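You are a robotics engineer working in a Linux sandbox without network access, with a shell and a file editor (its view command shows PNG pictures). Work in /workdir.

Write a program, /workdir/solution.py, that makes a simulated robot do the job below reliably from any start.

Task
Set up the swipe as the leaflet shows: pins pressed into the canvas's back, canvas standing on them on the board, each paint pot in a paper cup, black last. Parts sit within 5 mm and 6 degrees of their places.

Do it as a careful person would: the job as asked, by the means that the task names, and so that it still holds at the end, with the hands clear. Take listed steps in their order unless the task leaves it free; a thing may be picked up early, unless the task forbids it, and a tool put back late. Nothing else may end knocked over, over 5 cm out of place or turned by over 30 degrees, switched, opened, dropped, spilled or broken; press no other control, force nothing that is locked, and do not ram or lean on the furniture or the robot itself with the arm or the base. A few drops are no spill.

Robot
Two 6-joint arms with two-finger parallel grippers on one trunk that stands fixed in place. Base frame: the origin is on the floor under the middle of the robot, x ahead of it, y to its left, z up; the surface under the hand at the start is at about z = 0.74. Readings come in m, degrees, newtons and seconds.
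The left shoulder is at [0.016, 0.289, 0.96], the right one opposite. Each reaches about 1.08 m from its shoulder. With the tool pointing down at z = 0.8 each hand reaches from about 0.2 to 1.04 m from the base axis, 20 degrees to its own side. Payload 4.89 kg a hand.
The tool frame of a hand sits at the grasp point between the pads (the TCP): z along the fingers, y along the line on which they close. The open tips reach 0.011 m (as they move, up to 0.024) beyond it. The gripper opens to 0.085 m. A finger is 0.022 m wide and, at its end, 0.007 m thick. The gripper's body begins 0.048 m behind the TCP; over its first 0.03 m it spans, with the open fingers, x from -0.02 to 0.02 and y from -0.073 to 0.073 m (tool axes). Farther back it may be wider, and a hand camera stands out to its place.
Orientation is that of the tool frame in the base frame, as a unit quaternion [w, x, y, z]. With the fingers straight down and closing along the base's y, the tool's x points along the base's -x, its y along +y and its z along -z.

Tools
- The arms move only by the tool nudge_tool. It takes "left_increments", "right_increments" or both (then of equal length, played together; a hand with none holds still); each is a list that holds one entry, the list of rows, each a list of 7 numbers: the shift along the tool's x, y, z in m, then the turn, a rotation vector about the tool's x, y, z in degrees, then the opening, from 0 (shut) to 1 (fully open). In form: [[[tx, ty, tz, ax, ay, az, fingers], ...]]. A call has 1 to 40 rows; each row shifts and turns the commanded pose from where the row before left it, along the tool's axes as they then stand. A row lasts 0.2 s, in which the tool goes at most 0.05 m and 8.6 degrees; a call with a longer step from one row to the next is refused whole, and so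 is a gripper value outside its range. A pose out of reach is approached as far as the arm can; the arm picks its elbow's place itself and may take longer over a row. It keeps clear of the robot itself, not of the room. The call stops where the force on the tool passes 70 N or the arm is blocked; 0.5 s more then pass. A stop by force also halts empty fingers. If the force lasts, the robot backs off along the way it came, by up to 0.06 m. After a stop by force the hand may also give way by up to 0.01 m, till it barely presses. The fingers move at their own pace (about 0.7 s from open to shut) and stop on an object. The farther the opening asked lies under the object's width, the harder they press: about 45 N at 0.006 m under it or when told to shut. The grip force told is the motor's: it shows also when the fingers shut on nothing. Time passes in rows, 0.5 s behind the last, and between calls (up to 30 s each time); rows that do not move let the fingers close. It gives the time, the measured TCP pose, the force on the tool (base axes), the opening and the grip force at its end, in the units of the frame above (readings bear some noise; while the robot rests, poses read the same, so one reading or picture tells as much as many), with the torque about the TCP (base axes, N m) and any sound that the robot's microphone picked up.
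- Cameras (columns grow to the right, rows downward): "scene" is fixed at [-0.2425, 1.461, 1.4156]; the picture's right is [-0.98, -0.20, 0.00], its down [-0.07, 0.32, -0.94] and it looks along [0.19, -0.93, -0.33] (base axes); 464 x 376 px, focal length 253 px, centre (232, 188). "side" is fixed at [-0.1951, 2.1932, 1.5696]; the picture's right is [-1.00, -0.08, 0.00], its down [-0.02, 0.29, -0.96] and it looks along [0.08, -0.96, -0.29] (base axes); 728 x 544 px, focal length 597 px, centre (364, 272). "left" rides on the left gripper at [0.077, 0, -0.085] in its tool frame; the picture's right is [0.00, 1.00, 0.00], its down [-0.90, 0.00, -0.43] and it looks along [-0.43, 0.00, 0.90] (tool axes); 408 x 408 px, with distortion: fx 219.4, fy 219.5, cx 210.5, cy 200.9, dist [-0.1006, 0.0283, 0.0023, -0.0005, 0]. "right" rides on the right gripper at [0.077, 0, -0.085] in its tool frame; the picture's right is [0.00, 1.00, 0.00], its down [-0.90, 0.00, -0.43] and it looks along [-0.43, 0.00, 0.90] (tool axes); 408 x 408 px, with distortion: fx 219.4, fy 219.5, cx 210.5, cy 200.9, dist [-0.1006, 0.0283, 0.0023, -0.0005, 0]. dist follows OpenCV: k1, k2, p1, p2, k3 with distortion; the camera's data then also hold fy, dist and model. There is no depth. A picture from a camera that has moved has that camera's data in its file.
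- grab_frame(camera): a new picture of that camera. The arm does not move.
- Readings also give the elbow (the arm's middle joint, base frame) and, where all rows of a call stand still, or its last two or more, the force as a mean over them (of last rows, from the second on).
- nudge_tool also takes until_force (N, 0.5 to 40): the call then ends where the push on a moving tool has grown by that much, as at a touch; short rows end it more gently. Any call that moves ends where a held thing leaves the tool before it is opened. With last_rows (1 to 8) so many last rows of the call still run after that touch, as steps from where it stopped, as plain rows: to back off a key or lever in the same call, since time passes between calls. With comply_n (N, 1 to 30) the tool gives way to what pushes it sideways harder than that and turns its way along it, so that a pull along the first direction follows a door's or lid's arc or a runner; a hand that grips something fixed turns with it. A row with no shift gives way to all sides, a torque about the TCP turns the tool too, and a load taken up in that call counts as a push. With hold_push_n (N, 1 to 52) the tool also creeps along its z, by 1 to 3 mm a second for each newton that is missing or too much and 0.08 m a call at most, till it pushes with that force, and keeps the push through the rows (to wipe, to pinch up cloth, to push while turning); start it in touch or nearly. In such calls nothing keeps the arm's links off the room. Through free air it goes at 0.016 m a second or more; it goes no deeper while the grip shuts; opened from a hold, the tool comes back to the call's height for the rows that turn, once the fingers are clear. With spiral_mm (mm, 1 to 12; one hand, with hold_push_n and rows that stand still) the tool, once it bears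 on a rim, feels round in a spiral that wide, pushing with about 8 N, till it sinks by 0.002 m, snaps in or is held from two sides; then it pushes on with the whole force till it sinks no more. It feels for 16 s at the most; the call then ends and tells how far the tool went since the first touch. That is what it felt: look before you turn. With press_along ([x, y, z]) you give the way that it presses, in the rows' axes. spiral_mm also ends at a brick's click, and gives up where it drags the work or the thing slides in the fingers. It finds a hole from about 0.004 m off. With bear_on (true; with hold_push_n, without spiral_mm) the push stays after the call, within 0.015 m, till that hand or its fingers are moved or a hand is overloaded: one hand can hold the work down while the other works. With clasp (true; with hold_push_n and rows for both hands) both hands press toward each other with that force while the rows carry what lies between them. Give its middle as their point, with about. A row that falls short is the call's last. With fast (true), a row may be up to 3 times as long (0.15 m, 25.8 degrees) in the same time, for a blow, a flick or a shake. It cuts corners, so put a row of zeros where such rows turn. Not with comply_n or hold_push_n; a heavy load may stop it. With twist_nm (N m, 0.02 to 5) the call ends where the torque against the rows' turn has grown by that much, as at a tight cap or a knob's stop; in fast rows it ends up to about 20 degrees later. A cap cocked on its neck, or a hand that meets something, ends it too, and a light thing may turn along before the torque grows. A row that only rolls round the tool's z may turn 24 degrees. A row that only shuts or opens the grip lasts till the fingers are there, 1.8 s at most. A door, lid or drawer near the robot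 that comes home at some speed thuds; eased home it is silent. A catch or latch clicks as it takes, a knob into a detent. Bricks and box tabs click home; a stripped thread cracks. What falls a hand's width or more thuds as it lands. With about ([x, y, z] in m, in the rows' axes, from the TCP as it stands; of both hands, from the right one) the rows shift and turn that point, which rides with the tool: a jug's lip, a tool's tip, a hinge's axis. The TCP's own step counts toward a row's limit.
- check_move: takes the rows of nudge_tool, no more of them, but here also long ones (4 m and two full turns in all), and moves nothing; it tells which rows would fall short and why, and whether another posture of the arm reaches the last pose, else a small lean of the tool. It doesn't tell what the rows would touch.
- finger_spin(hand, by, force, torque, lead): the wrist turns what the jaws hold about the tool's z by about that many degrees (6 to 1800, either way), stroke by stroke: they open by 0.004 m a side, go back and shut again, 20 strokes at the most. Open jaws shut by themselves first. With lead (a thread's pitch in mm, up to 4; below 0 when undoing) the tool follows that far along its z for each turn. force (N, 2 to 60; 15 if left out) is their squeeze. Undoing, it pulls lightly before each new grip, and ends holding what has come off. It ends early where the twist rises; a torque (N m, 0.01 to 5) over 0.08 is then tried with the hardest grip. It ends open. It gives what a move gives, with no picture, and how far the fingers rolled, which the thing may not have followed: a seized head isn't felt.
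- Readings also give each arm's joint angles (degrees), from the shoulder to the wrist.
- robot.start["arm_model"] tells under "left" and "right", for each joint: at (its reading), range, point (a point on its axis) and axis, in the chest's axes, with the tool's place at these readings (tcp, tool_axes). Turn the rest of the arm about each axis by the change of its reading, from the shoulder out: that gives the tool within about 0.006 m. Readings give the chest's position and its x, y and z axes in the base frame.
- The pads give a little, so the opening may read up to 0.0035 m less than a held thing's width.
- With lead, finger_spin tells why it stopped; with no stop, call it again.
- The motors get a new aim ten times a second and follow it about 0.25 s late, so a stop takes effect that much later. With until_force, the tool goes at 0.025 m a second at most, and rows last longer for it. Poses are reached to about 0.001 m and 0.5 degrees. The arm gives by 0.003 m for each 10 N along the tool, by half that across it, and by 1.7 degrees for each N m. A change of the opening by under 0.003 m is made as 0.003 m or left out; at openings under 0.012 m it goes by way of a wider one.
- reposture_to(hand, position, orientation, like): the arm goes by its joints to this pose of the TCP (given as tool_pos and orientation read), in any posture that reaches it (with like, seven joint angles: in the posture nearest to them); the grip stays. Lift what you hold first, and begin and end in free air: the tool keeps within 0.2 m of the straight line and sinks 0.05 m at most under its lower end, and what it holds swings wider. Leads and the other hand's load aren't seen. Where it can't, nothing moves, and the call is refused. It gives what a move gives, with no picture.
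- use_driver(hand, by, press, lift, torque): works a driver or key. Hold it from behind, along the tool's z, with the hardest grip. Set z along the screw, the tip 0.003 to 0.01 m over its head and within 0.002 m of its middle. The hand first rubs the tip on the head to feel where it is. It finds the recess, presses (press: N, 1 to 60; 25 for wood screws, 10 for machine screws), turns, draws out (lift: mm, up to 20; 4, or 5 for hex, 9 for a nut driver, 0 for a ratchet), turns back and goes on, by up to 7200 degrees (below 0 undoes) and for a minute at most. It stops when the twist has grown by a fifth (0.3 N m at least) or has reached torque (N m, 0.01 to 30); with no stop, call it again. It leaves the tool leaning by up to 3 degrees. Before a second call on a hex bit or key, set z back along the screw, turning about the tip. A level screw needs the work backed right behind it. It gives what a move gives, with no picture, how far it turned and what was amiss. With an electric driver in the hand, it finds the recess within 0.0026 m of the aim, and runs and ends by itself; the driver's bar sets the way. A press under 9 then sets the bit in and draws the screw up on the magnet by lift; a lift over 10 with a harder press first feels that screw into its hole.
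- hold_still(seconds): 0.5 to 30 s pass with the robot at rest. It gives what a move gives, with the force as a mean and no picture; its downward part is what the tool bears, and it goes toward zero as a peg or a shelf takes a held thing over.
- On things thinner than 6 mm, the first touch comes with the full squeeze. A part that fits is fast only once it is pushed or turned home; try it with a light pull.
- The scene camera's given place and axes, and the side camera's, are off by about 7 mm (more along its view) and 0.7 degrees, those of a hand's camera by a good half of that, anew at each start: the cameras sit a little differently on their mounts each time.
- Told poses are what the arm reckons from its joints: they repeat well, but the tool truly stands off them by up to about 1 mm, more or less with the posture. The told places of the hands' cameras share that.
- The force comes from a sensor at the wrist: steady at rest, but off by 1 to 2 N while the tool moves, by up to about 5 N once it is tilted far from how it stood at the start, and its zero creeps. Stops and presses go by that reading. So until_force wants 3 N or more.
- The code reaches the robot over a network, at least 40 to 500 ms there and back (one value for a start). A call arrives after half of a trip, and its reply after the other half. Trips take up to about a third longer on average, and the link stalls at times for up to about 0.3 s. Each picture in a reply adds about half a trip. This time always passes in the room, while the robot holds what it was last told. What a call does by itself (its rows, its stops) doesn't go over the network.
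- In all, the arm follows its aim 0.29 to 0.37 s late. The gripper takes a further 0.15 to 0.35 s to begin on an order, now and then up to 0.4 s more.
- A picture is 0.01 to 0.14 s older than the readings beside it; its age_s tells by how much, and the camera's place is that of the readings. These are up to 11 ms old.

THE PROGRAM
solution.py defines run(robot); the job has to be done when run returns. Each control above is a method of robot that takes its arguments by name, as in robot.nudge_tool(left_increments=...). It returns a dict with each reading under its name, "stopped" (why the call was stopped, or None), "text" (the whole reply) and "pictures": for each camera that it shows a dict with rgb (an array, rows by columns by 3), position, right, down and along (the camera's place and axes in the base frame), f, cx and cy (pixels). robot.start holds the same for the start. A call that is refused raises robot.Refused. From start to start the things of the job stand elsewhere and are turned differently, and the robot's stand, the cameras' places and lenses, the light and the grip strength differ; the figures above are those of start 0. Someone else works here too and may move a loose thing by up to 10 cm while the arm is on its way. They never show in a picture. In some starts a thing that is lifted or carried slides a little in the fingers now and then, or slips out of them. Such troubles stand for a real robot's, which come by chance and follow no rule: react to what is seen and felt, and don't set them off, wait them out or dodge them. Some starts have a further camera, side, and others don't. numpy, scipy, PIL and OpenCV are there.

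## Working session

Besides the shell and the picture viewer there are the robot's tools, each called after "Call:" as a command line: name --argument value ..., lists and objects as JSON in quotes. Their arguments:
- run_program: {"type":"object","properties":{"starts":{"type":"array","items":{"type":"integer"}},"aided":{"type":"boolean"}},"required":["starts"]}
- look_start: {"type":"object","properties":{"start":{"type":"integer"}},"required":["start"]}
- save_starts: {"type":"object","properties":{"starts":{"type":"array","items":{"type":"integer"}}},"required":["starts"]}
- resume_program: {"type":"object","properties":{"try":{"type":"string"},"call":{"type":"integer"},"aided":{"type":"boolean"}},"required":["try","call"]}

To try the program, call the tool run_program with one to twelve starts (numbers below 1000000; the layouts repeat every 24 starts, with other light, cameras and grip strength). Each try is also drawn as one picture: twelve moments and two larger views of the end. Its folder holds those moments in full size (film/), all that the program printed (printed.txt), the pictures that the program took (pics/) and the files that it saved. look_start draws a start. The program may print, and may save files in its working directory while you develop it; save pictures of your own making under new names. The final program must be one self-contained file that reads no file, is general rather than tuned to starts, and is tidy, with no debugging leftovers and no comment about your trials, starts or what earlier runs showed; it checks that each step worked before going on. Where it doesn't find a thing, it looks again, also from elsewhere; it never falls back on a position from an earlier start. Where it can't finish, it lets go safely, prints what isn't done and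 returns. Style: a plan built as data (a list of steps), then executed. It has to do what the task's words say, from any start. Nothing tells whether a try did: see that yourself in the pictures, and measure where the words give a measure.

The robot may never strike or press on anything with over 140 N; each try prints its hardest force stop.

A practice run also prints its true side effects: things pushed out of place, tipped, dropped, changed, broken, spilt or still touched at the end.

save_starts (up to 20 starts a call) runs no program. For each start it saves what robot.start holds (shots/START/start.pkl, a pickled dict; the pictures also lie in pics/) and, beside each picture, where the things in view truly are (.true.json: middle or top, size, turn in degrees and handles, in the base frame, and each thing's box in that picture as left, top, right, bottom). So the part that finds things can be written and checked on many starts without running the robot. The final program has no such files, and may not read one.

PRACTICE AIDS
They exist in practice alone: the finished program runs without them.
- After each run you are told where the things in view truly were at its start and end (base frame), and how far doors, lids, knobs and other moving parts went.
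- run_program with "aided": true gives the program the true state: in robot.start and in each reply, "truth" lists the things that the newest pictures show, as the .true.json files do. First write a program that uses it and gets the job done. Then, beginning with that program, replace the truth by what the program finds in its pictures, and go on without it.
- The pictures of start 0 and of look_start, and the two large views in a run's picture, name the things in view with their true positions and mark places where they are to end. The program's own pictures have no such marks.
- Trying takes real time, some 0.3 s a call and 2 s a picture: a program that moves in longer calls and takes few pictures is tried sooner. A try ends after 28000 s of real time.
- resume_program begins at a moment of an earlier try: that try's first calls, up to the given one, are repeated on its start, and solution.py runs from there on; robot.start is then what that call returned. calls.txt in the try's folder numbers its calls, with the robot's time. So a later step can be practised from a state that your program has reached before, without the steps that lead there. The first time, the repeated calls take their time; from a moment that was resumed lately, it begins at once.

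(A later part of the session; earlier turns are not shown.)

```bash
cd /workdir && cat src/c_vision.py
```

```text
# ---------------------------------------------------------------- pictures

class View:
    """A hand camera's picture, placed by the tool's pose and the present estimate of the mount's error."""

    def __init__(self, picture, mount, gap, tool_at, tool_axes):
        self.mount, self.gap, self.tool_at, self.tool_axes = mount, gap, tool_at, tool_axes
        self.told_axes = Rotation.from_matrix(np.array([picture[k] for k in ("right", "down", "along")]).T).as_matrix()
        self.focal = np.array([picture["f"], picture.get("fy", picture["f"])], float)
        self.centre = np.array([picture["cx"], picture["cy"]], float) - 0.5
        self.lens = np.asarray(picture.get("dist", np.zeros(5)), float)
        self.rgb = np.asarray(picture["rgb"], np.float32)
        self.tone = np.log(self.rgb + 8)
        self.light = np.log(self.rgb.mean(2) + 8)
        self.pale = self.tone.min(2)
        self.warm = self.tone[..., 0] - self.tone[..., 2]
        self.red = np.ascontiguousarray(self.rgb[..., 0]) / 100

    def pose(self, mount=None):
        mount = self.mount if mount is None else mount
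        return self.tool_at + self.tool_axes @ CAMERA_AT + self.told_axes @ mount[:3], self.told_axes @ turn_by(mount[3:])

    @property
    def eye(self):
        return self.pose()[0]

    def pixels(self, points, mount=None):
        origin, axes = self.pose(mount)
        local = (np.asarray(points, float) - origin) @ axes
        depth = np.maximum(local[..., 2], 1e-4)
        x, y = np.clip(local[..., 0] / depth, -3, 3), np.clip(local[..., 1] / depth, -3, 3)
        k1, k2, p1, p2, k3 = self.lens
        r2 = x * x + y * y
        gain = 1 + r2 * (k1 + r2 * (k2 + r2 * k3))
        bent = np.stack([x * gain + 2 * p1 * x * y + p2 * (r2 + 2 * x * x),
                         y * gain + 2 * p2 * x * y + p1 * (r2 + 2 * y * y)], -1)
        return bent * self.focal + self.centre

    def on_plane(self, pixel, z):
        bent = (np.asarray(pixel, float).reshape(1, 1, 2) - self.centre) / self.focal
        flat = cv2.undistortPointsIter(bent, np.eye(3), self.lens, None, None, (3, 30, 1e-8)).ravel()
        origin, axes = self.pose()
        ray = axes @ at_height(flat, 1.0)
        return origin + ray * (z - origin[2]) / min(ray[2], -1e-3)

    def shows(self, points):
        """Whether points lie in the picture and clear of the hand's own fingers."""
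        pixels = self.pixels(points)
        x, y = np.moveaxis((pixels - self.centre) / self.focal, -1, 0)
        inside = ((pixels > 1) & (pixels < np.array(self.light.shape[::-1]) - 2)).all(-1)
        tips = self.tool_at + np.array([[0.011, -self.gap / 2, tip_reach(self.gap)],
                                        [0.011, self.gap / 2, tip_reach(self.gap)]]) @ self.tool_axes.T
        (left, top), (right, _) = (self.pixels(tips) - self.centre) / self.focal
        between = (x > left + 0.07 * (right - left) + 0.02) & (x < right - 0.07 * (right - left) - 0.02) & (y < 0.65)
        beside = np.maximum(np.maximum(left - x, x - right) - 0.12, 0)
        return inside & ((y < top - 0.025 + np.minimum(0.5 * beside, 0.15)) | between)

    def sample(self, image, points):
        pixels = self.pixels(points).astype(np.float32)
        grid = pixels.reshape(-1, pixels.shape[-2], 2)
        values = cv2.remap(getattr(self, image), grid[..., 0], grid[..., 1], cv2.INTER_LINEAR, borderMode=cv2.BORDER_REPLICATE)
        return values.reshape(pixels.shape[:-1] + getattr(self, image).shape[2:])

    def grain(self, point):
        """The size of a pixel at a point."""
        return float(np.linalg.norm(point - self.eye) / self.focal[0])


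class Plane:
    """A view redrawn as a map of a level plane."""

    def __init__(self, view, image, z, around, reach, step):
        axis = np.arange(-reach, reach, step)
        self.step = step
        self.grid = at_height(np.stack(np.meshgrid(around[0] + axis, around[1] + axis, indexing="ij"), -1), z)
        self.values = cv2.GaussianBlur(view.sample(image, self.grid), (0, 0), 0.6)
        self.shown = view.shows(self.grid).astype(np.float32)

    def shifted(self, layer, offset):
        shift = np.array([[1, 0, -offset[1] / self.step], [0, 1, -offset[0] / self.step]])
        return cv2.warpAffine(layer, shift, layer.shape[::-1])

    def match(self, probes, full, share):
        """How well each point fits a pattern of probes: an offset that is high in the image, then offsets that are lower."""
        total, squares, count = np.zeros((3,) + self.values.shape, np.float32)
        for high, *lower in probes:
            seen = self.shifted(self.shown, high) * self.shifted(self.shown, lower[-1]) > 0.99
            contrast = self.shifted(self.values, high) - sum(self.shifted(self.values, low) for low in lower) / len(lower)
            vote = seen * np.tanh(contrast / full)
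            total += vote
            squares += vote * vote
            count += seen
        mean = total / np.maximum(count, 1)
        spread = np.sqrt(np.maximum(squares / np.maximum(count, 1) - mean * mean, 0))
        return (mean - 0.5 * spread) * (count >= share * len(probes)) * (0.7 + 0.3 * count / len(probes))


# Round features: the image they show in, a radius that is light, radii that are darker, the contrast that counts fully.
MARKS = {
    "hole": ("light", (0.0085, 0.0), 0.25),
    "spot": ("light", (0.008, 0.018), 0.4),
    "well": ("light", (0.028, 0.018), 0.3),
    "rim": ("light", (0.0255, 0.021, 0.03), 0.08),
    "lid": ("pale", (0.025, 0.015), 0.4),
}


def find_marks(view, kind, z, around, reach, least, most=12):
    """Round features of a kind in the plane z, as rows of x, y, z and score, the best first."""
    image, radii, full = MARKS[kind]
    plane = Plane(view, image, z, around, reach + 0.035, 0.001 if reach < 0.15 else 0.0015)
    score = cv2.GaussianBlur(plane.match(spokes(20)[:, None] * np.array(radii)[:, None], full, 0.7), (0, 0), 1.0)
    window = np.ones((2 * int(min(radii[0], 0.02) / plane.step) + 1,) * 2, np.uint8)
    peaks = (score >= cv2.dilate(score, window)) & (score > least) & (apart(plane.grid, around) < reach)
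    found = np.column_stack([plane.grid[peaks], score[peaks]])
    return found[np.argsort(-found[:, 3])][:most]


def find_slab(view, image, half, z, around, reach, full):
    """The level rectangle that stands out best in an image, as its frame and its score."""
    plane = Plane(view, image, z, around, reach + half[0], 0.003)
    sides = np.vstack([lattice(np.linspace(-0.85, 0.85, 6), [-1, 1]), lattice([-1, 1], [-0.5, 0, 0.5])])
    outward = np.trunc(sides)
    probes = np.stack([sides * half - 0.007 * outward, sides * half + 0.018 * outward], 1)
    yaws = np.arange(-90.0, 90, 5)
    scores = np.array([cv2.GaussianBlur(plane.match(placed([0, 0, yaw], probes), full, 0.75), (0, 0), 2) for yaw in yaws])
    scores[:, apart(plane.grid, around) > reach] = -1
    turn, row, column = np.unravel_index(scores.argmax(), scores.shape)
    return np.array([*plane.grid[row, column, :2], yaws[turn]]), float(scores.max())


def fit_ring(view, image, centre, radius, shape, slack=0.004):
    """Fits a level circle to an edge (shape +1: lighter outside, -1: darker outside) or a light ridge (shape 0).

    Gives its centre, its radius and the share of it that was seen, or None."""
    centre, ways = np.array(centre[:3], float), spokes(48)
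    step, blur = 0.0002, max(0.0005, 0.6 * view.grain(centre))
    for span in (slack, max(0.002, 2 * blur)):
        radii = radius + np.arange(-span - 3 * blur, span + 3 * blur, step)
        points = centre + ways[:, None] * radii[:, None]
        profile = gaussian_filter1d(view.sample(image, points).astype(float), blur / step, axis=1, mode="nearest")
        slope = np.gradient(profile, axis=1)
        strength = shape * slope if shape else -np.gradient(slope, axis=1)
        strength[:, np.abs(radii - radius) > span] = -1
        best, top = radii[strength.argmax(1)], strength.max(1)
        usable = view.shows(centre + ways * radius) & (top > 0.15 * np.percentile(top, 75))
        if usable.sum() < 20:
            return None
        design, found = at_height(ways, 1.0)[usable], best[usable]
        triples = np.random.default_rng(0).integers(0, len(found), (60, 3))
        guesses = np.einsum("nij,nj->ni", np.linalg.pinv(design[triples]), found[triples])
        tolerance = max(0.0005, 0.6 * blur)
        errors = np.minimum(np.abs(guesses @ design.T - found), 1.5 * tolerance)
        fit = guesses[(errors ** 2).sum(1).argmin()]
        for _ in range(3):
            good = np.abs(design @ fit - found) < 1.5 * tolerance
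            if good.sum() < 16:
                return None
            fit = np.linalg.lstsq(design[good], found[good], rcond=None)[0]
        centre[:2] += fit[:2]
        radius = fit[2]
    return centre, radius, good.sum() / len(ways)


def fit_hole(view, centre):
    """The middle of one of the canvas's holes near a point, or None."""
    centre = np.array(centre[:3], float)
    axis = np.arange(-0.0105, 0.0106, 0.0003)
    offsets = at_height(np.stack(np.meshgrid(axis, axis), -1), 0.0)
    radius = np.linalg.norm(offsets, axis=-1)
    border, design = (radius > 0.0075) & (radius < 0.0105), at_height(offsets, 1.0)
    for _ in range(5):
        patch = view.sample("light", centre + offsets)
        dark = design @ np.linalg.lstsq(design[border], patch[border], rcond=None)[0] - patch
        depth = dark[radius < 0.005].max()
        weight = np.maximum(dark - 0.3 * depth, 0) * (radius < 0.0065)
        if depth < 0.12:
            return None
        centre += np.tensordot(weight, offsets, 2) / weight.sum()
    return centre if view.shows(centre + 0.007 * spokes(8)).all() and dark[border].std() < 0.25 * depth else None


def fit_spot(view, centre):
    ring = fit_ring(view, "light", centre, SPOT_RADIUS, -1)
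    return ring[0] if ring and ring[2] > 0.6 and abs(ring[1] - SPOT_RADIUS) < 0.002 else None


def fit_well(view, centre):
    ring = fit_ring(view, "light", centre, WELL_RADIUS, 1, 0.005)
    return ring[0] if ring and ring[2] > 0.5 and abs(ring[1] - WELL_RADIUS) < 0.003 else None


def match_frames(local, candidates, tolerance):
    """Frames that lay a pattern on found points (a list of them for each of its points), as (matches, frame), best first."""
    results = []
    for i, j in itertools.combinations(range(len(local)), 2):
        length = apart(local[i], local[j])
        for a, b in itertools.product(candidates[i], candidates[j]):
            if abs(apart(a, b) - length) < tolerance + 0.02 * length:
                pairs = {}
                for k, (point, found) in enumerate(zip(placed(fit_frame(local[[i, j]], [a, b]), local), candidates)):
                    if len(found) and apart(found, point).min() < 2 * tolerance + 0.01 * length:
                        pairs[k] = found[apart(found, point).argmin()]
                if len(pairs) > 1:
                    frame = fit_frame(local[list(pairs)], list(pairs.values()))
                    error = apart(placed(frame, local[list(pairs)]), list(pairs.values())).sum()
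                    results.append((len(pairs) - error / (4 * tolerance), pairs, frame))
    return [(pairs, frame) for _, pairs, frame in sorted(results, key=lambda result: -result[0])]


def round_edges(outline, at, axes, eye):
    """Points and outward normals on the silhouette of a turned body, whose outline runs from at along its z."""
    eye = (eye - at) @ axes
    s, r = outline.T
    ring, ways = spokes(24), np.diff(outline, axis=0, prepend=[[s[0], 0]], append=[[s[-1], 0]])
    axial, radial = unit(ways[:, ::-1] * [-1, 1]).T
    points, tangents = [], []
    for k in range(len(outline)):
        rim = ring * r[k] + UP * s[k]
        before, after = (np.sum((ring * radial[i] + UP * axial[i]) * (eye - rim), 1) for i in (k, k + 1))
        points += list(rim[before * after < 0])
        tangents += list(np.cross(UP, ring)[before * after < 0])
        cosine = (r[k] + axial[k + 1] / max(radial[k + 1], 1e-6) * (s[k] - eye[2])) / np.hypot(*eye[:2])
        if k + 1 < len(outline) and abs(cosine) < 1:
            count = int(np.linalg.norm(ways[k + 1]) / (0.25 * r[k]))
            for way in heading(bearing(eye) + np.degrees(np.arccos(cosine)) * np.array([-1, 1])):
                run = way * ways[k + 1, 1] + UP * ways[k + 1, 0]
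                points += [way * r[k] + UP * s[k] + run * (i + 0.5) / count for i in range(count)]
                tangents += [run] * count
    points = np.array(points)
    normals = unit(np.cross(tangents, points - eye))
    normals *= np.sign(np.sum(normals * (points - UP * np.clip(points[:, 2:], s[0] + 0.002, s[-1] - 0.002)), 1))[:, None]
    rays = points[:, None] + unit(points - eye)[:, None] * np.linspace(-s[-1], s[-1], 61)[:, None]
    hidden = np.hypot(rays[..., 0], rays[..., 1]) < np.interp(rays[..., 2], s, r, left=0, right=0) - 0.0008
    free = ~(hidden & (rays[..., 2] > s[0] + 0.0005) & (rays[..., 2] < s[-1] - 0.0005)).any(1)
    return points[free] @ axes.T + at, normals[free] @ axes.T


def box_edges(half, at, axes, eye):
    """Points and outward normals on the silhouette of a box."""
    eye = (eye - at) @ axes
    points, normals = [], []
    for along, signs in itertools.product(range(3), CORNERS):
        across = [(along + 1) % 3, (along + 2) % 3]
        if np.prod(eye[across] * signs - half[across]) < 0:
            edge = np.zeros((int(half[along] / 0.006) + 1, 3))
            edge[:, across], edge[:, along] = half[across] * signs, np.linspace(-1, 1, len(edge)) * (half[along] - 0.007)
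            normal = unit(np.cross(np.eye(3)[along], edge[0] - eye))
            points += list(edge)
            normals += [normal * np.sign(normal @ edge[0])] * len(edge)
    return np.array(points) @ axes.T + at, np.array(normals) @ axes.T


def fit_outline(view, edges, at, axes, spread, slack, image="tone", shape=0):
    """Moves a body till its edges lie on edges of the picture (shape +1: higher outside, -1: lower outside, 0: any).

    The columns of spread are the likely errors of the given pose, as shifts and turns in radians.
    Gives the pose and the share of the edges in view that were found."""
    state, start, grain = np.zeros(spread.shape[1]), (at, axes), view.grain(at)
    share = 0.0
    for span in np.maximum(slack * np.array([1, 1, 0.6, 0.35, 0.2, 0.1, 0]), 1.8 * grain):
        points, normals = edges(at, axes, view.eye)
        shown = view.shows(points)
        if shown.sum() < 12:
            return at, axes, 0.0
        points, normals = points[shown], normals[shown]
        offsets = np.arange(-int(4 * span / grain) - 6, int(4 * span / grain) + 7) * grain / 4
        profile = view.sample(image, points[:, None] + normals[:, None] * offsets[:, None]).astype(float)
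        slope = 4 * gaussian_filter1d(profile, 2.0, axis=1, order=1, mode="nearest")
        strength = np.maximum(shape * slope, 0) if shape else np.linalg.norm(slope, axis=-1)
        peaks = (strength >= np.roll(strength, 1, 1)) & (strength > np.roll(strength, -1, 1)) & (np.abs(offsets) <= span)
        best = (peaks * np.minimum(strength, 0.1 + 0.3 * strength) * np.exp(-(offsets / span) ** 2)).argmax(1)
        before, top, after = (strength[np.arange(len(best)), (best + i) % len(offsets)] for i in (-1, 0, 1))
        found = offsets[best] + grain / 8 * np.clip((after - before) / (2 * top - before - after + 1e-9), -1, 1)
        sure = peaks[np.arange(len(best)), best] * np.clip(top / 0.02 - 0.5, 0, 1)
        design = np.hstack([normals, np.cross(points - at, normals)]) @ spread / grain
        step = np.zeros_like(state)
        for scale in np.geomspace(span / grain, max(0.5, 0.15 * span / grain), 5):
            weight = sure / (1 + ((found / grain - design @ step) / scale) ** 2) ** 2
            step = np.linalg.solve(design.T * weight @ design + np.eye(len(state)), design.T * weight @ found / grain - state)
        share = float(np.mean(sure * (np.abs(found / grain - design @ step) < 0.9)))
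        state += step
        motion = spread @ state
        at, axes = start[0] + motion[:3], turn_by(np.degrees(motion[3:])) @ start[1]
    return at, axes, share


def leeway(shifts, turns, axes=np.eye(3)):
    """Likely errors of a pose, in metres along and degrees about the given axes."""
    return np.kron(np.eye(2), axes) * np.concatenate([shifts, np.radians(turns)])
```

```bash
cd /workdir && cat src/d_things.py src/e_scene.py
```

```text
# ---------------------------------------------------------------- finding things in a picture

BOARD_MARKS = np.vstack([HOLES, WELLS])
BOARD_HEIGHTS = np.array([SPOT_FLOOR] * len(HOLES) + [WELL_EDGE] * len(WELLS))


def board_points(frame):
    return np.column_stack([placed(frame, BOARD_MARKS), BOARD_HEIGHTS])


def see_board(view, around, reach, filled=()):
    """The board's frame and its spots and wells in view, by their numbers, or None; filled gives the wells that hold cups."""
    spots = find_marks(view, "spot", SPOT_FLOOR, around, reach, 0.4, 8)
    wells = find_marks(view, "well", WELL_EDGE, around, reach, 0.4, 8)
    tops = np.array([[*thing.at, 0] for thing in filled]).reshape(-1, 4)
    for pairs, _ in match_frames(BOARD_MARKS, [spots] * len(HOLES) + [np.vstack([wells, tops])] * len(WELLS), 0.004)[:4]:
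        fits = {k: (fit_spot if k < len(HOLES) else fit_well)(view, point) if point[3] else point[:3] for k, point in pairs.items()}
        fits = {k: point for k, point in fits.items() if point is not None}
        if len(fits) >= 5:
            frame = fit_frame(BOARD_MARKS[list(fits)], list(fits.values()))
            if min(fits) < len(HOLES) or abs(wrap(frame[2] + 90)) < 90:
                return frame, fits
    return None


def tune_mount(sightings, frame):
    """The camera mount's error and the board's frame that explain several sightings of the board, and what is left, in pixels."""
    seen = [(view, list(marks), view.pixels(np.array(list(marks.values())))) for view, marks in sightings]
    likely = np.array([0.005] * 3 + [0.5] * 3)

    def errors(state):
        points = board_points(state[6:])
        misses = [(view.pixels(points[numbers], state[:6]) - pixels).ravel() for view, numbers, pixels in seen]
        return np.concatenate([*misses, 0.2 * state[:6] / likely])

    fit = least_squares(errors, np.concatenate([np.zeros(6), frame]), x_scale=[*likely, 0.005, 0.005, 0.5], loss="soft_l1", f_scale=0.3)
    return fit.x[:6], fit.x[6:], float(np.percentile(np.abs(fit.fun), 85))


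OUTLINES = {
    "pin": PIN_OUTLINE,
    "cup": np.array([[0, CUP_RADIUS], [0.002, CUP_RADIUS], [0.003, CUP_RADIUS - 0.0012], [CUP_HIGH, CUP_FOOT]]),
    "pot": np.array([[0, POT_RADIUS], [0.008, POT_RADIUS], [0.009, POT_RADIUS - 0.002], [POT_HIGH, POT_FOOT]]),
}
HUES = {"green": 170, "teal": 191, "violet": 245, "magenta": 307}


@dataclass(eq=False)
class Thing:
    """A pin, cup or pot: the middle of its top, and its axis from there to its needle or foot."""
    kind: str
    at: np.ndarray
    axis: np.ndarray
    colour: str = ""
    score: float = 1.0

    @property
    def upright(self):
        return self.axis[2] < -0.9

    @property
    def middle(self):
        return self.at + self.axis * OUTLINES[self.kind][-1, 0] / 2

    def rings(self):
        s, r = OUTLINES[self.kind].T[..., None, None]
        return self.at + (spokes(16) * r + UP * s) @ turn_onto(UP, self.axis).T

    def refit(self, view, spread, slack):
        """This thing moved onto the edges that a picture shows; its score is the share of them that was found."""
        image, shape = ("red", 1) if self.kind == "pin" else ("tone", 0)
        at, axes, share = fit_outline(view, lambda *pose: round_edges(OUTLINES[self.kind], *pose),
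                                      self.at, turn_onto(UP, self.axis), spread, slack, image, shape)
        return Thing(self.kind, at, axes[:, 2], self.colour, share)


def pin_blue(view):
    red, green, blue = np.moveaxis(view.tone, -1, 0)
    return ((blue - red > 0.65) & (blue - green > 0.35) & (green - red > 0.1)).astype(np.uint8)


def overlap(view, mask, thing):
    """How well a thing's silhouette and a mask agree around it, from 0 to 1."""
    rings = view.pixels(thing.rings())
    low, high = rings.min((0, 1)), rings.max((0, 1))
    zoom, corner = 48 / (high - low).max(), (low + high) / 2 - 0.75 * (high - low).max()
    drawn = np.zeros((72, 72), np.uint8)
    for pair in zip(rings, rings[1:]):
        hull = cv2.convexHull(np.round((np.vstack(pair) - corner) * zoom * 16).astype(np.int32))
        cv2.fillConvexPoly(drawn, hull, 1, shift=4)
    seen = cv2.warpAffine(mask.astype(np.float32), np.column_stack([np.eye(2), -corner]) * zoom, drawn.shape)
    return float(np.minimum(seen, drawn).sum() / np.maximum(seen, drawn).sum())


def see_pins(view, ground):
    """The pins in a picture, lying, standing on their heads or seated in the canvas; ground gives the height under a point."""
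    count, labels, stats, centres = cv2.connectedComponentsWithStats(cv2.morphologyEx(pin_blue(view), cv2.MORPH_CLOSE, np.ones((3, 3))))
    pins = []
    for k in range(1, count):
        rough = view.on_plane(centres[k], TABLE + 0.012)
        if view.grain(rough) > 0.004 or not 2e-4 < stats[k, cv2.CC_STAT_AREA] * view.grain(rough) ** 2 < 2.5e-3:
            continue
        mask, floor = labels == k, ground(view.on_plane(centres[k], CANVAS_BACK + 0.012))
        stances = [(TABLE + PIN_LYING, axis) for axis in heading(np.arange(0, 360, 15), PIN_SLOPE)]
        stances += [(floor + PIN_LYING, axis) for axis in heading(np.arange(0, 360, 15), PIN_SLOPE) if floor > TABLE]
        stances += [(CANVAS_BACK + PIN_BODY / 2, -UP), (TABLE + PIN_BODY / 2, UP)]
        guesses = [Thing("pin", view.on_plane(centres[k], z) - axis * PIN_BODY / 2, axis) for z, axis in stances]
        guesses = sorted(guesses, key=lambda pin: -overlap(view, mask, pin))
        opposite = next((pin for pin in guesses if pin.axis @ guesses[0].axis < -0.7), guesses[0])
        fits = [pin.refit(view, leeway([0.004, 0.004, 0], [0, 0, 15]), 0.004) for pin in (*guesses[:2], opposite)]
        for pin in fits:
            pin.score = 0.4 * pin.score + 0.6 * overlap(view, mask, pin)
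        best = max(fits, key=lambda pin: pin.score)
        if best.score > 0.58 and view.shows(best.rings()).mean() > 0.8:
            pins.append(best)
    return pins


def fit_box(view, half, at, axes, spread, slack):
    return fit_outline(view, lambda *pose: box_edges(half, *pose), at, axes, spread, slack)


def fit_slab(view, half, frame, top, slack):
    """A level box's frame, moved onto the edges that a picture shows, and the share of them that was found."""
    spread = leeway([slack / 2, slack / 2, 0], [0, 0, 300 * slack])
    at, axes, share = fit_box(view, half, at_height(frame, top - half[2]), rot("z", frame[2]), spread, slack)
    return np.array([*at[:2], bearing(axes[:, 0])]), share


def see_canvas(view, seated, around, reach):
    """The frame of the canvas that lies on its face, from its holes and the pins seated in it, or None."""
    holes = [fit_hole(view, mark) for mark in find_marks(view, "hole", CANVAS_BACK, around, reach, 0.35, 30)]
    corners = np.array([hole for hole in holes if hole is not None] + [pin.at for pin in seated]).reshape(-1, 3)
    for pairs, frame in match_frames(HOLES, [corners] * len(HOLES), 0.002)[:30]:
        outlined, share = fit_slab(view, CANVAS_BOX, frame, CANVAS_BACK, 0.003)
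        if apart(outlined, frame) < 0.003 and share + 0.15 * len(pairs) > 1.0:
            return frame if len(pairs) > 2 else outlined
    return None


def see_slab(view, image, half, top, around, reach):
    """The frame of a level box that stands out in an image, or None."""
    frame, score = find_slab(view, image, half[:2], top, around, reach, 0.25)
    frame, share = fit_slab(view, half, frame, top, 0.01)
    note("   slab", image, frame, round(score, 2), round(share, 2))
    return frame if score > 0.3 and share > 0.55 else None


def lid_colour(view, centre):
    """The name of the colour inside a lid's white ring, or None if it is no paint's."""
    disc = view.sample("rgb", centre + spokes(16) * np.array([0.005, 0.01, 0.015])[:, None, None]).reshape(-1, 3)
    ring = np.median(view.sample("rgb", centre + spokes(24) * 0.025), 0)
    shade = np.median(disc[np.argsort(disc.min(1))[:24]], 0) / np.maximum(ring, 1)
    hue, strength, value = cv2.cvtColor(shade.astype(np.float32).reshape(1, 1, 3), cv2.COLOR_RGB2HSV).ravel()
    if value < 0.3:
        return "black" if ring[0] + 8 < 1.45 * (ring[2] + 8) else None
    name = min(HUES, key=lambda name: abs(wrap(hue - HUES[name])))
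    return name if strength > 0.45 and abs(wrap(hue - HUES[name])) < 20 else None


def see_pots(view, z, around, reach):
    """The upright pots whose lids lie in the plane z."""
    pots = []
    for mark in find_marks(view, "lid", z, around, reach, 0.6, 16):
        ring = fit_ring(view, "pale", mark, LID_DISC - 0.001, 1)
        if ring and ring[2] > 0.6 and 0.7 < ring[1] / LID_DISC < 1.08:
            disc, near, far = view.sample("pale", ring[0] + spokes(24) * np.array([0.012, 0.0235, 0.0265])[:, None, None])
            colour = lid_colour(view, ring[0])
            if colour and np.median(far - disc) > 0.6 * np.median(near - disc) > 0.1:
                body = Thing("pot", ring[0], -UP).refit(view, leeway([0.001, 0.001, 0], [0, 0, 0]), 0.002)
                pots.append(Thing("pot", ring[0], -UP, colour, mark[3] * ring[2] * (0.5 + 0.5 * body.score)))
    return [pot for pot in pots if pot.score > 0.45]


def see_cups(view, z, around, reach):
    """The upright, empty cups whose rims lie in the plane z."""
    cups = []
    for mark in find_marks(view, "rim", z, around, reach, 0.2, 20):
        ring = fit_ring(view, "light", mark, CUP_RIM, 0, 0.003)
        if ring and ring[2] > 0.6 and abs(ring[1] - CUP_RIM) < 0.0015:
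            inside, rim = (np.median(view.sample("tone", ring[0] + spokes(16) * radius), 0) for radius in (0.012, ring[1]))
            body = Thing("cup", ring[0], -UP).refit(view, leeway([0.001, 0.001, 0], [0, 0, 0]), 0.002)
            if np.ptp(inside - rim) < 0.4 and np.mean(rim - inside) < 1.9:
                cups.append(Thing("cup", ring[0], -UP, score=ring[2] * body.score))
    return [cup for cup in cups if cup.score > 0.5]

# ---------------------------------------------------------------- what is known of the table

def clearance(points, prisms):
    """Distances of points from the nearest prism; a prism is x, y, yaw, two half sizes, a rounding and its top."""
    x, y = points[..., 0, None] - prisms[:, 0], points[..., 1, None] - prisms[:, 1]
    cos, sin = heading(prisms[:, 2]).T[:2]
    along, across = np.abs(x * cos + y * sin) - prisms[:, 3], np.abs(y * cos - x * sin) - prisms[:, 4]
    beside = np.hypot(np.maximum(along, 0), np.maximum(across, 0)) + np.minimum(np.maximum(along, across), 0) - prisms[:, 5]
    above = points[..., 2, None] - prisms[:, 6]
    return np.where(np.minimum(beside, above) > 0, np.hypot(beside, above), np.maximum(beside, above)).min(-1, initial=1.0)


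def slab(frame, centre, half, top):
    return [*placed(frame, centre), frame[2], *half, 0.0, top]


class Scene:
    """The frames of the board, the block and the canvas (lying on its face, or standing on its pins), and the small things."""

    def __init__(self):
        self.board = self.block = self.lying = self.standing = None
        self.things = []

    def prisms(self, skip=()):
        rows = []
        if self.board is not None:
            rows += [slab(self.board, [0, 0.045], [0.175, 0.1035], BOARD_TOP), slab(self.board, WELLS[2], [0.175, 0.035], RACK_TOP)]
        if self.block is not None:
            rows.append(slab(self.block, [0, 0], BLOCK_BOX[:2], BLOCK_TOP))
        if self.standing is not None:
            rows.append(slab(self.standing, [0, 0], CANVAS_HALF, CANVAS_FACE))
        if self.lying is not None:
            for way in np.vstack([np.eye(2), -np.eye(2)]):
                bar = np.where(way, CANVAS_BAR / 2, CANVAS_HALF)
                rows.append(slab(self.lying, way * (CANVAS_HALF - bar), bar, CANVAS_BACK))
        for thing in self.things:
            if thing not in skip:
                length, radius = OUTLINES[thing.kind].max(0)
                top = thing.rings()[..., 2].max()
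                rows.append([*thing.middle[:2], bearing(thing.axis), np.hypot(*thing.axis[:2]) * length / 2, 0, radius, top])
        return np.array(rows).reshape(-1, 7)

    def ground(self, point):
        """The height of what a pin would lie on at a point."""
        prisms = self.prisms(self.things)
        return max([TABLE] + [prism[6] for prism in prisms if clearance(at_height(point, TABLE), prism[None]) < 0])

    def all(self, kind):
        return [thing for thing in self.things if thing.kind == kind]

    def nearest(self, kind, point, reach):
        return min((thing for thing in self.all(kind) if apart(thing.at, point) < reach), key=lambda thing: apart(thing.at, point), default=None)

    def home(self, kind, k):
        """A pin, cup or pot as it is to sit in its place number k."""
        frame, pattern = (self.lying, HOLES) if kind == "pin" else (self.board, WELLS)
        return Thing(kind, at_height(placed(frame, pattern[k]), SEATED[kind]), -UP)

    def seated(self, kind, k):
        """What sits in that place, if anything does."""
        home = self.home(kind, k)
        thing = self.nearest(kind, home.at, 0.008)
        return thing if thing and thing.upright and abs(thing.at[2] - home.at[2]) < 0.003 else None

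    def loose(self, kind):
        seated = [self.seated(kind, k) for k in range(len(HOLES if kind == "pin" else WELLS))]
        return [thing for thing in self.all(kind) if thing not in seated]

    def in_sight(self, view, thing):
        """Whether a picture ought to show a thing plainly."""
        ray = thing.at + unit(view.eye - thing.at) * np.linspace(0.01, 0.15, 15)[:, None]
        return view.grain(thing.at) < 0.0022 and view.shows(thing.rings()).all() and clearance(ray, self.prisms([thing])).min() > 0.01

    def merge(self, view, kind, found):
        """Takes in what a picture shows of one kind; when there are then more than the kit has, the doubtful ones go."""
        for thing in self.all(kind):
            if any(apart(thing.middle, new.middle) < 1.4 * OUTLINES[kind][0, 1] for new in found):
                self.things.remove(thing)
            elif self.in_sight(view, thing):
                thing.score -= 0.5
        self.things += found
        for colour in {thing.colour for thing in found}:
            alike = sorted((thing for thing in self.all(kind) if thing.colour == colour), key=lambda thing: -thing.score)
            for thing in alike[KIT[kind]:]:
                if thing.score < 0.45:
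                    self.things.remove(thing)

    def note_pins(self, view):
        pins = [pin for pin in see_pins(view, self.ground) if np.linalg.norm(pin.at[:2]) < 1.25]
        self.merge(view, "pin", pins)
        return pins

    def note_cups_and_pots(self, view, around, reach):
        """Takes in the cups and pots on the table and in the rack."""
        wells = placed(self.board, WELLS)
        found = {}
        for kind, see, high in (("pot", see_pots, POT_HIGH), ("cup", see_cups, CUP_HIGH)):
            found[kind] = []
            if apart(wells, around).min() < reach:
                found[kind] += [thing for thing in see(view, SEATED[kind], wells[2], 0.16) if apart(wells, thing.at).min() < 0.01]
            found[kind] += [thing for thing in see(view, TABLE + high, around, reach) if self.ground(thing.at) == TABLE]
            racked = [at_height(wells, WELL_EDGE)] + [[thing.at] for thing in found[kind] if thing.at[2] > TABLE + high]
            for thing in list(found[kind]):
                others = np.vstack((racked if thing.at[2] < SEATED[kind] else racked[:kind == "pot"] or [np.zeros((0, 3))])
                                   + [pot.at for pot in found["pot"] if kind == "cup"])
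                if len(others) and apart(view.pixels(others), view.pixels(thing.at)).min() * view.grain(thing.at) < 0.01:
                    found[kind].remove(thing)
            self.merge(view, kind, found[kind])
        return found["pot"] + found["cup"]

    def note_canvas(self, view, pins, around, reach):
        frame = see_canvas(view, [pin for pin in pins if pin.upright], around, reach)
        if frame is not None:
            last = 0 if self.lying is None else self.lying[2]
            self.lying, self.standing = np.array([*frame[:2], last + wrap(frame[2] - last, 180)]), None
        return frame is not None

    def note_block(self, view, around, reach):
        if self.block is not None:
            if not view.shows(at_height(placed(self.block, CORNERS * BLOCK_BOX[:2]), BLOCK_TOP)).all():
                return
            frame, share = fit_slab(view, BLOCK_BOX, self.block, BLOCK_TOP, 0.004)
            if share > 0.55:
                self.block = frame
                return
        frame = see_slab(view, "warm", BLOCK_BOX, BLOCK_TOP, around, reach)
        if frame is not None and (self.block is not None or self.ground(frame) == TABLE):
            self.block = frame

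    def confirm_board(self, view):
        """Whether a picture shows the board where it is thought to be; its frame is brought up to date."""
        points, marks = board_points(self.board), {}
        for k, point in enumerate(points):
            top = k >= len(HOLES) and (self.seated("pot", k - len(HOLES)) or self.seated("cup", k - len(HOLES)))
            if top:
                ring = fit_ring(view, "pale", top.at, LID_DISC, 1) if top.kind == "pot" else fit_ring(view, "light", top.at, CUP_RIM, 0, 0.003)
                if ring and ring[2] > 0.6 and apart(ring[0], top.at) < 0.003:
                    marks[k] = point
            else:
                mark = (fit_spot if k < len(HOLES) else fit_well)(view, point)
                if mark is not None and apart(mark, point) < 0.003:
                    marks[k] = mark
        if len(marks) > 1:
            self.board = fit_frame(BOARD_MARKS[[*marks] * 4 + [*range(len(points))]], [*marks.values()] * 4 + [*points])
        note("   board marks", list(marks), self.board)
        return len(marks) > 1
```

```bash
cd /workdir && cat src/f_planner.py src/h_plan.py debug.py dev.py
```

```text
# ---------------------------------------------------------------- choosing grasps

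@dataclass
class Style:
    """A way to hold a thing: where along its axis, how deep the tips go, the gaps (open, asked, expected) and the yaws off square."""
    station: float
    depth: float
    opening: float
    closing: float
    width: float
    skews: tuple = (0,)
    cost: float = 0.0


STYLES = {
    "pin": [Style(0.003, 0.0088, 0.038, 0.012, 0.0195),
            Style(0.003, 0.0088, 0.027, 0.012, 0.0195, cost=1.0)],
    "cup": [Style(0.001, 0.014, 0.07, 0.048, 0.048), Style(0.001, 0.014, 0.062, 0.048, 0.048, cost=1.0)],
    "pot": [Style(0.004, 0.013, 0.074, 0.05, 0.057), Style(0.004, 0.013, 0.066, 0.05, 0.057, cost=1.0)],
}
# Ways to take a pin that is out of reach or hemmed in, good only for laying it down elsewhere.
PIN_RESCUES = [Style(0.015, 0.009, 0.05, 0.012, 0.024, (-40, -20, 20, 40), 2.0),
               Style(0.0155, -0.0045, 0.042, 0.024, 0.031, (65, 78, 90, 102, 115), 3.0)]
LEANS = np.arange(-55.0, 56, 5)
PRESSING_LEANS = (-55.0, -50.0)


@dataclass
class Grasp:
    hand: Hand
    style: Style
    at: np.ndarray
    axes: np.ndarray
    cost: float


def pose_costs(prisms, hand, places, axes, gap, rise):
    """How awkward tool poses are, by the room that the joints and the fingers have; endless where there is none."""
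    room = np.minimum(ease(hand.side, places, axes), ease(hand.side, places + UP * rise, axes))
    costs, able = np.full(len(places), np.inf), room > 1
    if able.any():
        points = places[able, None] + hand_points(gap) @ axes[able].transpose(0, 2, 1)
        near = prisms[apart(prisms, places[0]) < 0.3 + prisms[:, 3]]
        low = points[..., 2] < near[:, 6].max(initial=TABLE) + 0.03
        free = np.full(low.shape, 0.03)
        free[low] = np.minimum(clearance(points[low], near), 0.03)
        free = np.where(points[..., 2].min(1) > TABLE + 0.0008, free.min(1), 0)
        costs[able] = np.where(free > 0.001, 0.01 / np.maximum(free, 0.001) + 10 / room[able], np.inf)
    return costs


def grip_place(thing, style, axes):
    """Where the TCP belongs for tool axes, so that the pads meet the thing at the style's station and depth."""
    sine, cosine = -axes[..., 2, 0], -axes[..., 2, 2]
    x = 0.0063 * sine
    z = tip_reach(style.width) - (style.depth - (0.011 - np.abs(x)) * np.abs(sine)) / cosine
    return thing.at + thing.axis * style.station - axes[..., 0] * x[..., None] - axes[..., 2] * z[..., None]


def grasps(scene, hands, thing, styles, leans=LEANS):
    """For each hand, style and lean the best grasp of a thing, the least awkward first."""
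    found, prisms = [], scene.prisms([thing])
    for hand, style, lean in itertools.product(hands, styles, leans):
        if abs(thing.axis[2]) > 0.9:
            turns = [np.arange(0.0, 360, 10)]
        else:
            turns = [bearing(thing.axis) + half + np.array(style.skews) for half in (0, 180)]
        for yaws in turns:
            axes = facing(yaws, lean)
            places = grip_place(thing, style, axes)
            costs = pose_costs(prisms, hand, places, axes, style.opening, RISES[thing.kind]) + style.cost + (lean / 40) ** 2
            best = costs.argmin()
            if np.isfinite(costs[best]):
                found.append(Grasp(hand, style, places[best], axes[best], costs[best]))
    return sorted(found, key=lambda grasp: grasp.cost)


def placings(scene, grasp, thing, goal):
    """The tool poses, all round, that bring a thing held in this grasp to a goal, with their costs and the thing's axes there."""
    axis = goal.axis
    if not goal.upright:
        along = thing.axis if abs(thing.axis[2]) < 0.9 else thing.axis[2] * grasp.axes[:, 2]
        axis = heading(bearing(along) + 180 * (thing.axis[2] > 0.9), np.degrees(np.arcsin(goal.axis[2])))
    turns = rot("z", np.arange(0.0, 360, 10)) @ turn_onto(thing.axis, axis)
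    places, axes = goal.middle + turns @ (grasp.at - thing.middle), turns @ grasp.axes
    gap = max(grasp.style.width, 2 * OUTLINES[thing.kind][0, 1]) + 0.01
    return places, axes, pose_costs(scene.prisms([thing]), grasp.hand, places, axes, gap, RISES[thing.kind]), turns @ thing.axis


def direct_grasp(scene, hands, thing, goal):
    """The best grasp that takes a thing to its goal in one go, or None; its cost includes that of the placing."""
    best = None
    for grasp in grasps(scene, hands, thing, STYLES[thing.kind], PRESSING_LEANS if thing.kind == "pin" else LEANS):
        if best and grasp.cost >= best.cost:
            break
        if thing.kind != "pin" or grasp.axes[:, 2] @ thing.axis > 0.6:
            grasp.cost += placings(scene, grasp, thing, goal)[2].min()
            if grasp.cost < (best.cost if best else np.inf):
                best = grasp
    return best


def free_spots(scene, thing, toward):
    """Free places on the table around the board, the handiest first."""
    spots = at_height(placed(scene.board, lattice(np.arange(-0.48, 0.49, 0.03), np.arange(-0.11, 0.2, 0.03))), TABLE)
    crowding = np.maximum(0.08 - clearance(spots, scene.prisms([thing])), 0)
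    return spots[np.argsort(apart(spots, thing.at) + apart(spots, toward) + 10 * crowding)][:75:3]


def resting(thing, spot, axis=None):
    """A thing as it rests on the table: a pin on its side, pointing along axis if one is given; a cup or pot upright."""
    length = OUTLINES[thing.kind][-1, 0]
    if thing.kind != "pin":
        return Thing(thing.kind, spot + UP * length, -UP, thing.colour)
    way = heading(0, PIN_SLOPE) if axis is None else axis
    return Thing("pin", spot + UP * PIN_LYING - way * length / 2, way, score=float(axis is not None))


def way_station(scene, hands, thing, goal):
    """Cost, grasp of a thing and a free place to leave it in, from which it goes to its goal in one go; or None."""
    options = grasps(scene, hands, thing, STYLES[thing.kind] + (PIN_RESCUES if thing.kind == "pin" else []))
    others = Scene()
    vars(others).update(vars(scene), things=[other for other in scene.things if other is not thing])
    plans = []
    for grasp, spot in itertools.product(options[:8], free_spots(scene, thing, goal.at)):
        _, _, costs, ways = placings(scene, grasp, thing, resting(thing, spot))
        able = np.flatnonzero(np.isfinite(costs))
        for k in able[::3] if thing.kind == "pin" else able[np.argsort(costs[able])[:1]]:
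            left = resting(thing, spot, ways[k])
            onward = direct_grasp(others, hands, left, goal)
            if onward:
                plans.append((grasp.cost + costs[k] + onward.cost, grasp, left))
        if len(plans) >= 3:
            break
    return min(plans, key=lambda plan: plan[0], default=None)


# ---------------------------------------------------------------- the plan

@dataclass
class Step:
    name: str
    do: object
    done: object
    tries: int = 6


def make_plan(job):
    scene = job.scene
    plan = [Step(f"{hand.side} camera tuned on the board", partial(job.tune_camera, hand), partial(job.tuned.count, hand), 3)
            for hand in (job.right, job.left)]
    plan += [Step(f"pin {n} pressed into the canvas", job.press_pin, lambda n=n: job.pins_seated() >= n)
             for n in range(1, len(HOLES) + 1)]
    plan += [Step("canvas standing on the board", job.stand_canvas, job.canvas_stands, 1)]
    plan += [Step(f"cup {k + 1} in the rack", partial(job.fill_well, "cup", k), partial(scene.seated, "cup", k))
             for k in range(len(WELLS))]
    plan += [Step(f"{colour} pot in its cup", partial(job.fill_well, "pot", k, colour), partial(scene.seated, "pot", k))
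             for k, colour in enumerate(LEAFLET_ORDER)]
    return plan + [Step("hands clear", job.clear_hands, job.hands_clear)]


def run(robot):
    job = Job(robot)
    plan = make_plan(job)
    for number, step in enumerate(plan):
        for _ in range(step.tries):
            if step.done():
                break
            note("== STEP", step.name)
            try:
                step.do()
            except Trouble as trouble:
                print(f"{step.name}: {trouble}")
                job.recover()
        if not step.done():
            print("Not done:", "; ".join(step.name for step in plan[number:]))
            return
    print("The swipe is set up.")


import pickle, builtins, time as _time
np.set_printoptions(precision=4,suppress=True,linewidth=200)
_log=open('log.txt','w',buffering=1)
def note(*a): builtins.print(*a,file=_log)
def print(*a): builtins.print(*a); note('>>',*a)
def trace(h):
    p,R=h.measured(); L=h.reply
    extra=[l for l in L['text'].split('\n') if not l.startswith(('left','right','chest','time_s','truth','stopped')) and l.strip()]
    note(f"  . {L['time_s']:.1f} {h.side[0]} {p} e{np.round((p-h.at)*1000,1)} F{h.force} g{h.gap} {h.squeeze} {(L['stopped'] or '')[:50]}",*[e[:150] for e in extra])
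_n=[0]
def _saved_look(self):
    r=self.robot.grab_frame(camera=self.side); pic=r['pictures'][self.side]; _n[0]+=1
    v=View(pic,self.mount,self.gap,*self.measured())
    pickle.dump(dict(picture=pic,mount=self.mount.copy(),gap=v.gap,at=v.tool_at,axes=v.tool_axes,side=self.side,truth=r.get('truth')),open(f'v{_n[0]:03d}.pkl','wb'))
    note(f'  look v{_n[0]:03d} {self.side}')
    v.number=_n[0]; v.truth=r.get('truth')
    return v
Hand.look=_saved_look
import glob,json,pickle,time,os
exec(''.join(open(f).read() for f in sorted(glob.glob('/workdir/src/*.py'))))
from tools import sheet,load,pics,truth
np.set_printoptions(precision=4,suppress=True,linewidth=200)
def trace(h): pass
def rundir(run): return glob.glob(f"/workdir/runs/{run:03d}_*" if isinstance(run,int) else f"/workdir/runs/{run}")[0]
def VP(run,n,mount=None):
    f=glob.glob(f'{rundir(run)}/**/v{n:03d}.pkl',recursive=True)[0]
    d=pickle.load(open(f,'rb')); v=View(d['picture'],d['mount'] if mount is None else mount,d['gap'],d['at'],d['axes']); v.side=d['side']; v.truth=d['truth']; v.number=n; return v
def bgr(v): return np.ascontiguousarray(v.rgb[...,::-1]).astype(np.uint8)
def show(run,ns,cols=3,s=1.2,**k):
    ims=[]
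    for n in ns:
        im=bgr(VP(run,n)); cv2.putText(im,f'{run}/{n}',(3,14),0,0.45,(0,0,255),1); ims.append(im)
    sheet(ims,cols=cols,s=s,**k)
def note(*a): pass
def draw(v,things,im=None,s=3,col=(0,255,0)):
    if im is None: im=cv2.resize(bgr(v),None,fx=s,fy=s,interpolation=cv2.INTER_CUBIC)
    for t in things:
        pts=round_edges(OUTLINES[t.kind],t.at,turn_onto(UP,t.axis),v.eye)[0] if isinstance(t,Thing) else np.asarray(t)
        for p in (v.pixels(pts)+0.5)*s-0.5: cv2.circle(im,(int(round(p[0])),int(round(p[1]))),1,col,-1)
    return im
def crop(v,t,half=0.035,size=160,things=None):
    c=v.pixels(t.middle if isinstance(t,Thing) else t); r=half/v.grain(t.middle if isinstance(t,Thing) else t); z=size/2/r
    M=np.array([[z,0,size/2-z*c[0]],[0,z,size/2-z*c[1]]]); im=cv2.warpAffine(bgr(v),M,(size,size),flags=cv2.INTER_CUBIC)
    for x in (things if things is not None else [t]):
        pts=round_edges(OUTLINES[x.kind],x.at,turn_onto(UP,x.axis),v.eye)[0] if isinstance(x,Thing) else np.asarray(x).reshape(-1,3)
        for p in v.pixels(pts)@M[:,:2].T+M[:,2]: cv2.circle(im,(int(round(p[0])),int(round(p[1]))),1,(0,0,255),-1)
    return im
def VS(n,side):
    st=pickle.load(open(f'/workdir/shots/{n}/start.pkl','rb')); w,x,y,z=st[side+'_orientation']
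    return View(st['pictures'][side],np.zeros(6),0.085,np.array(st[side+'_tool_pos']),Rotation.from_quat([x,y,z,w]).as_matrix())
```

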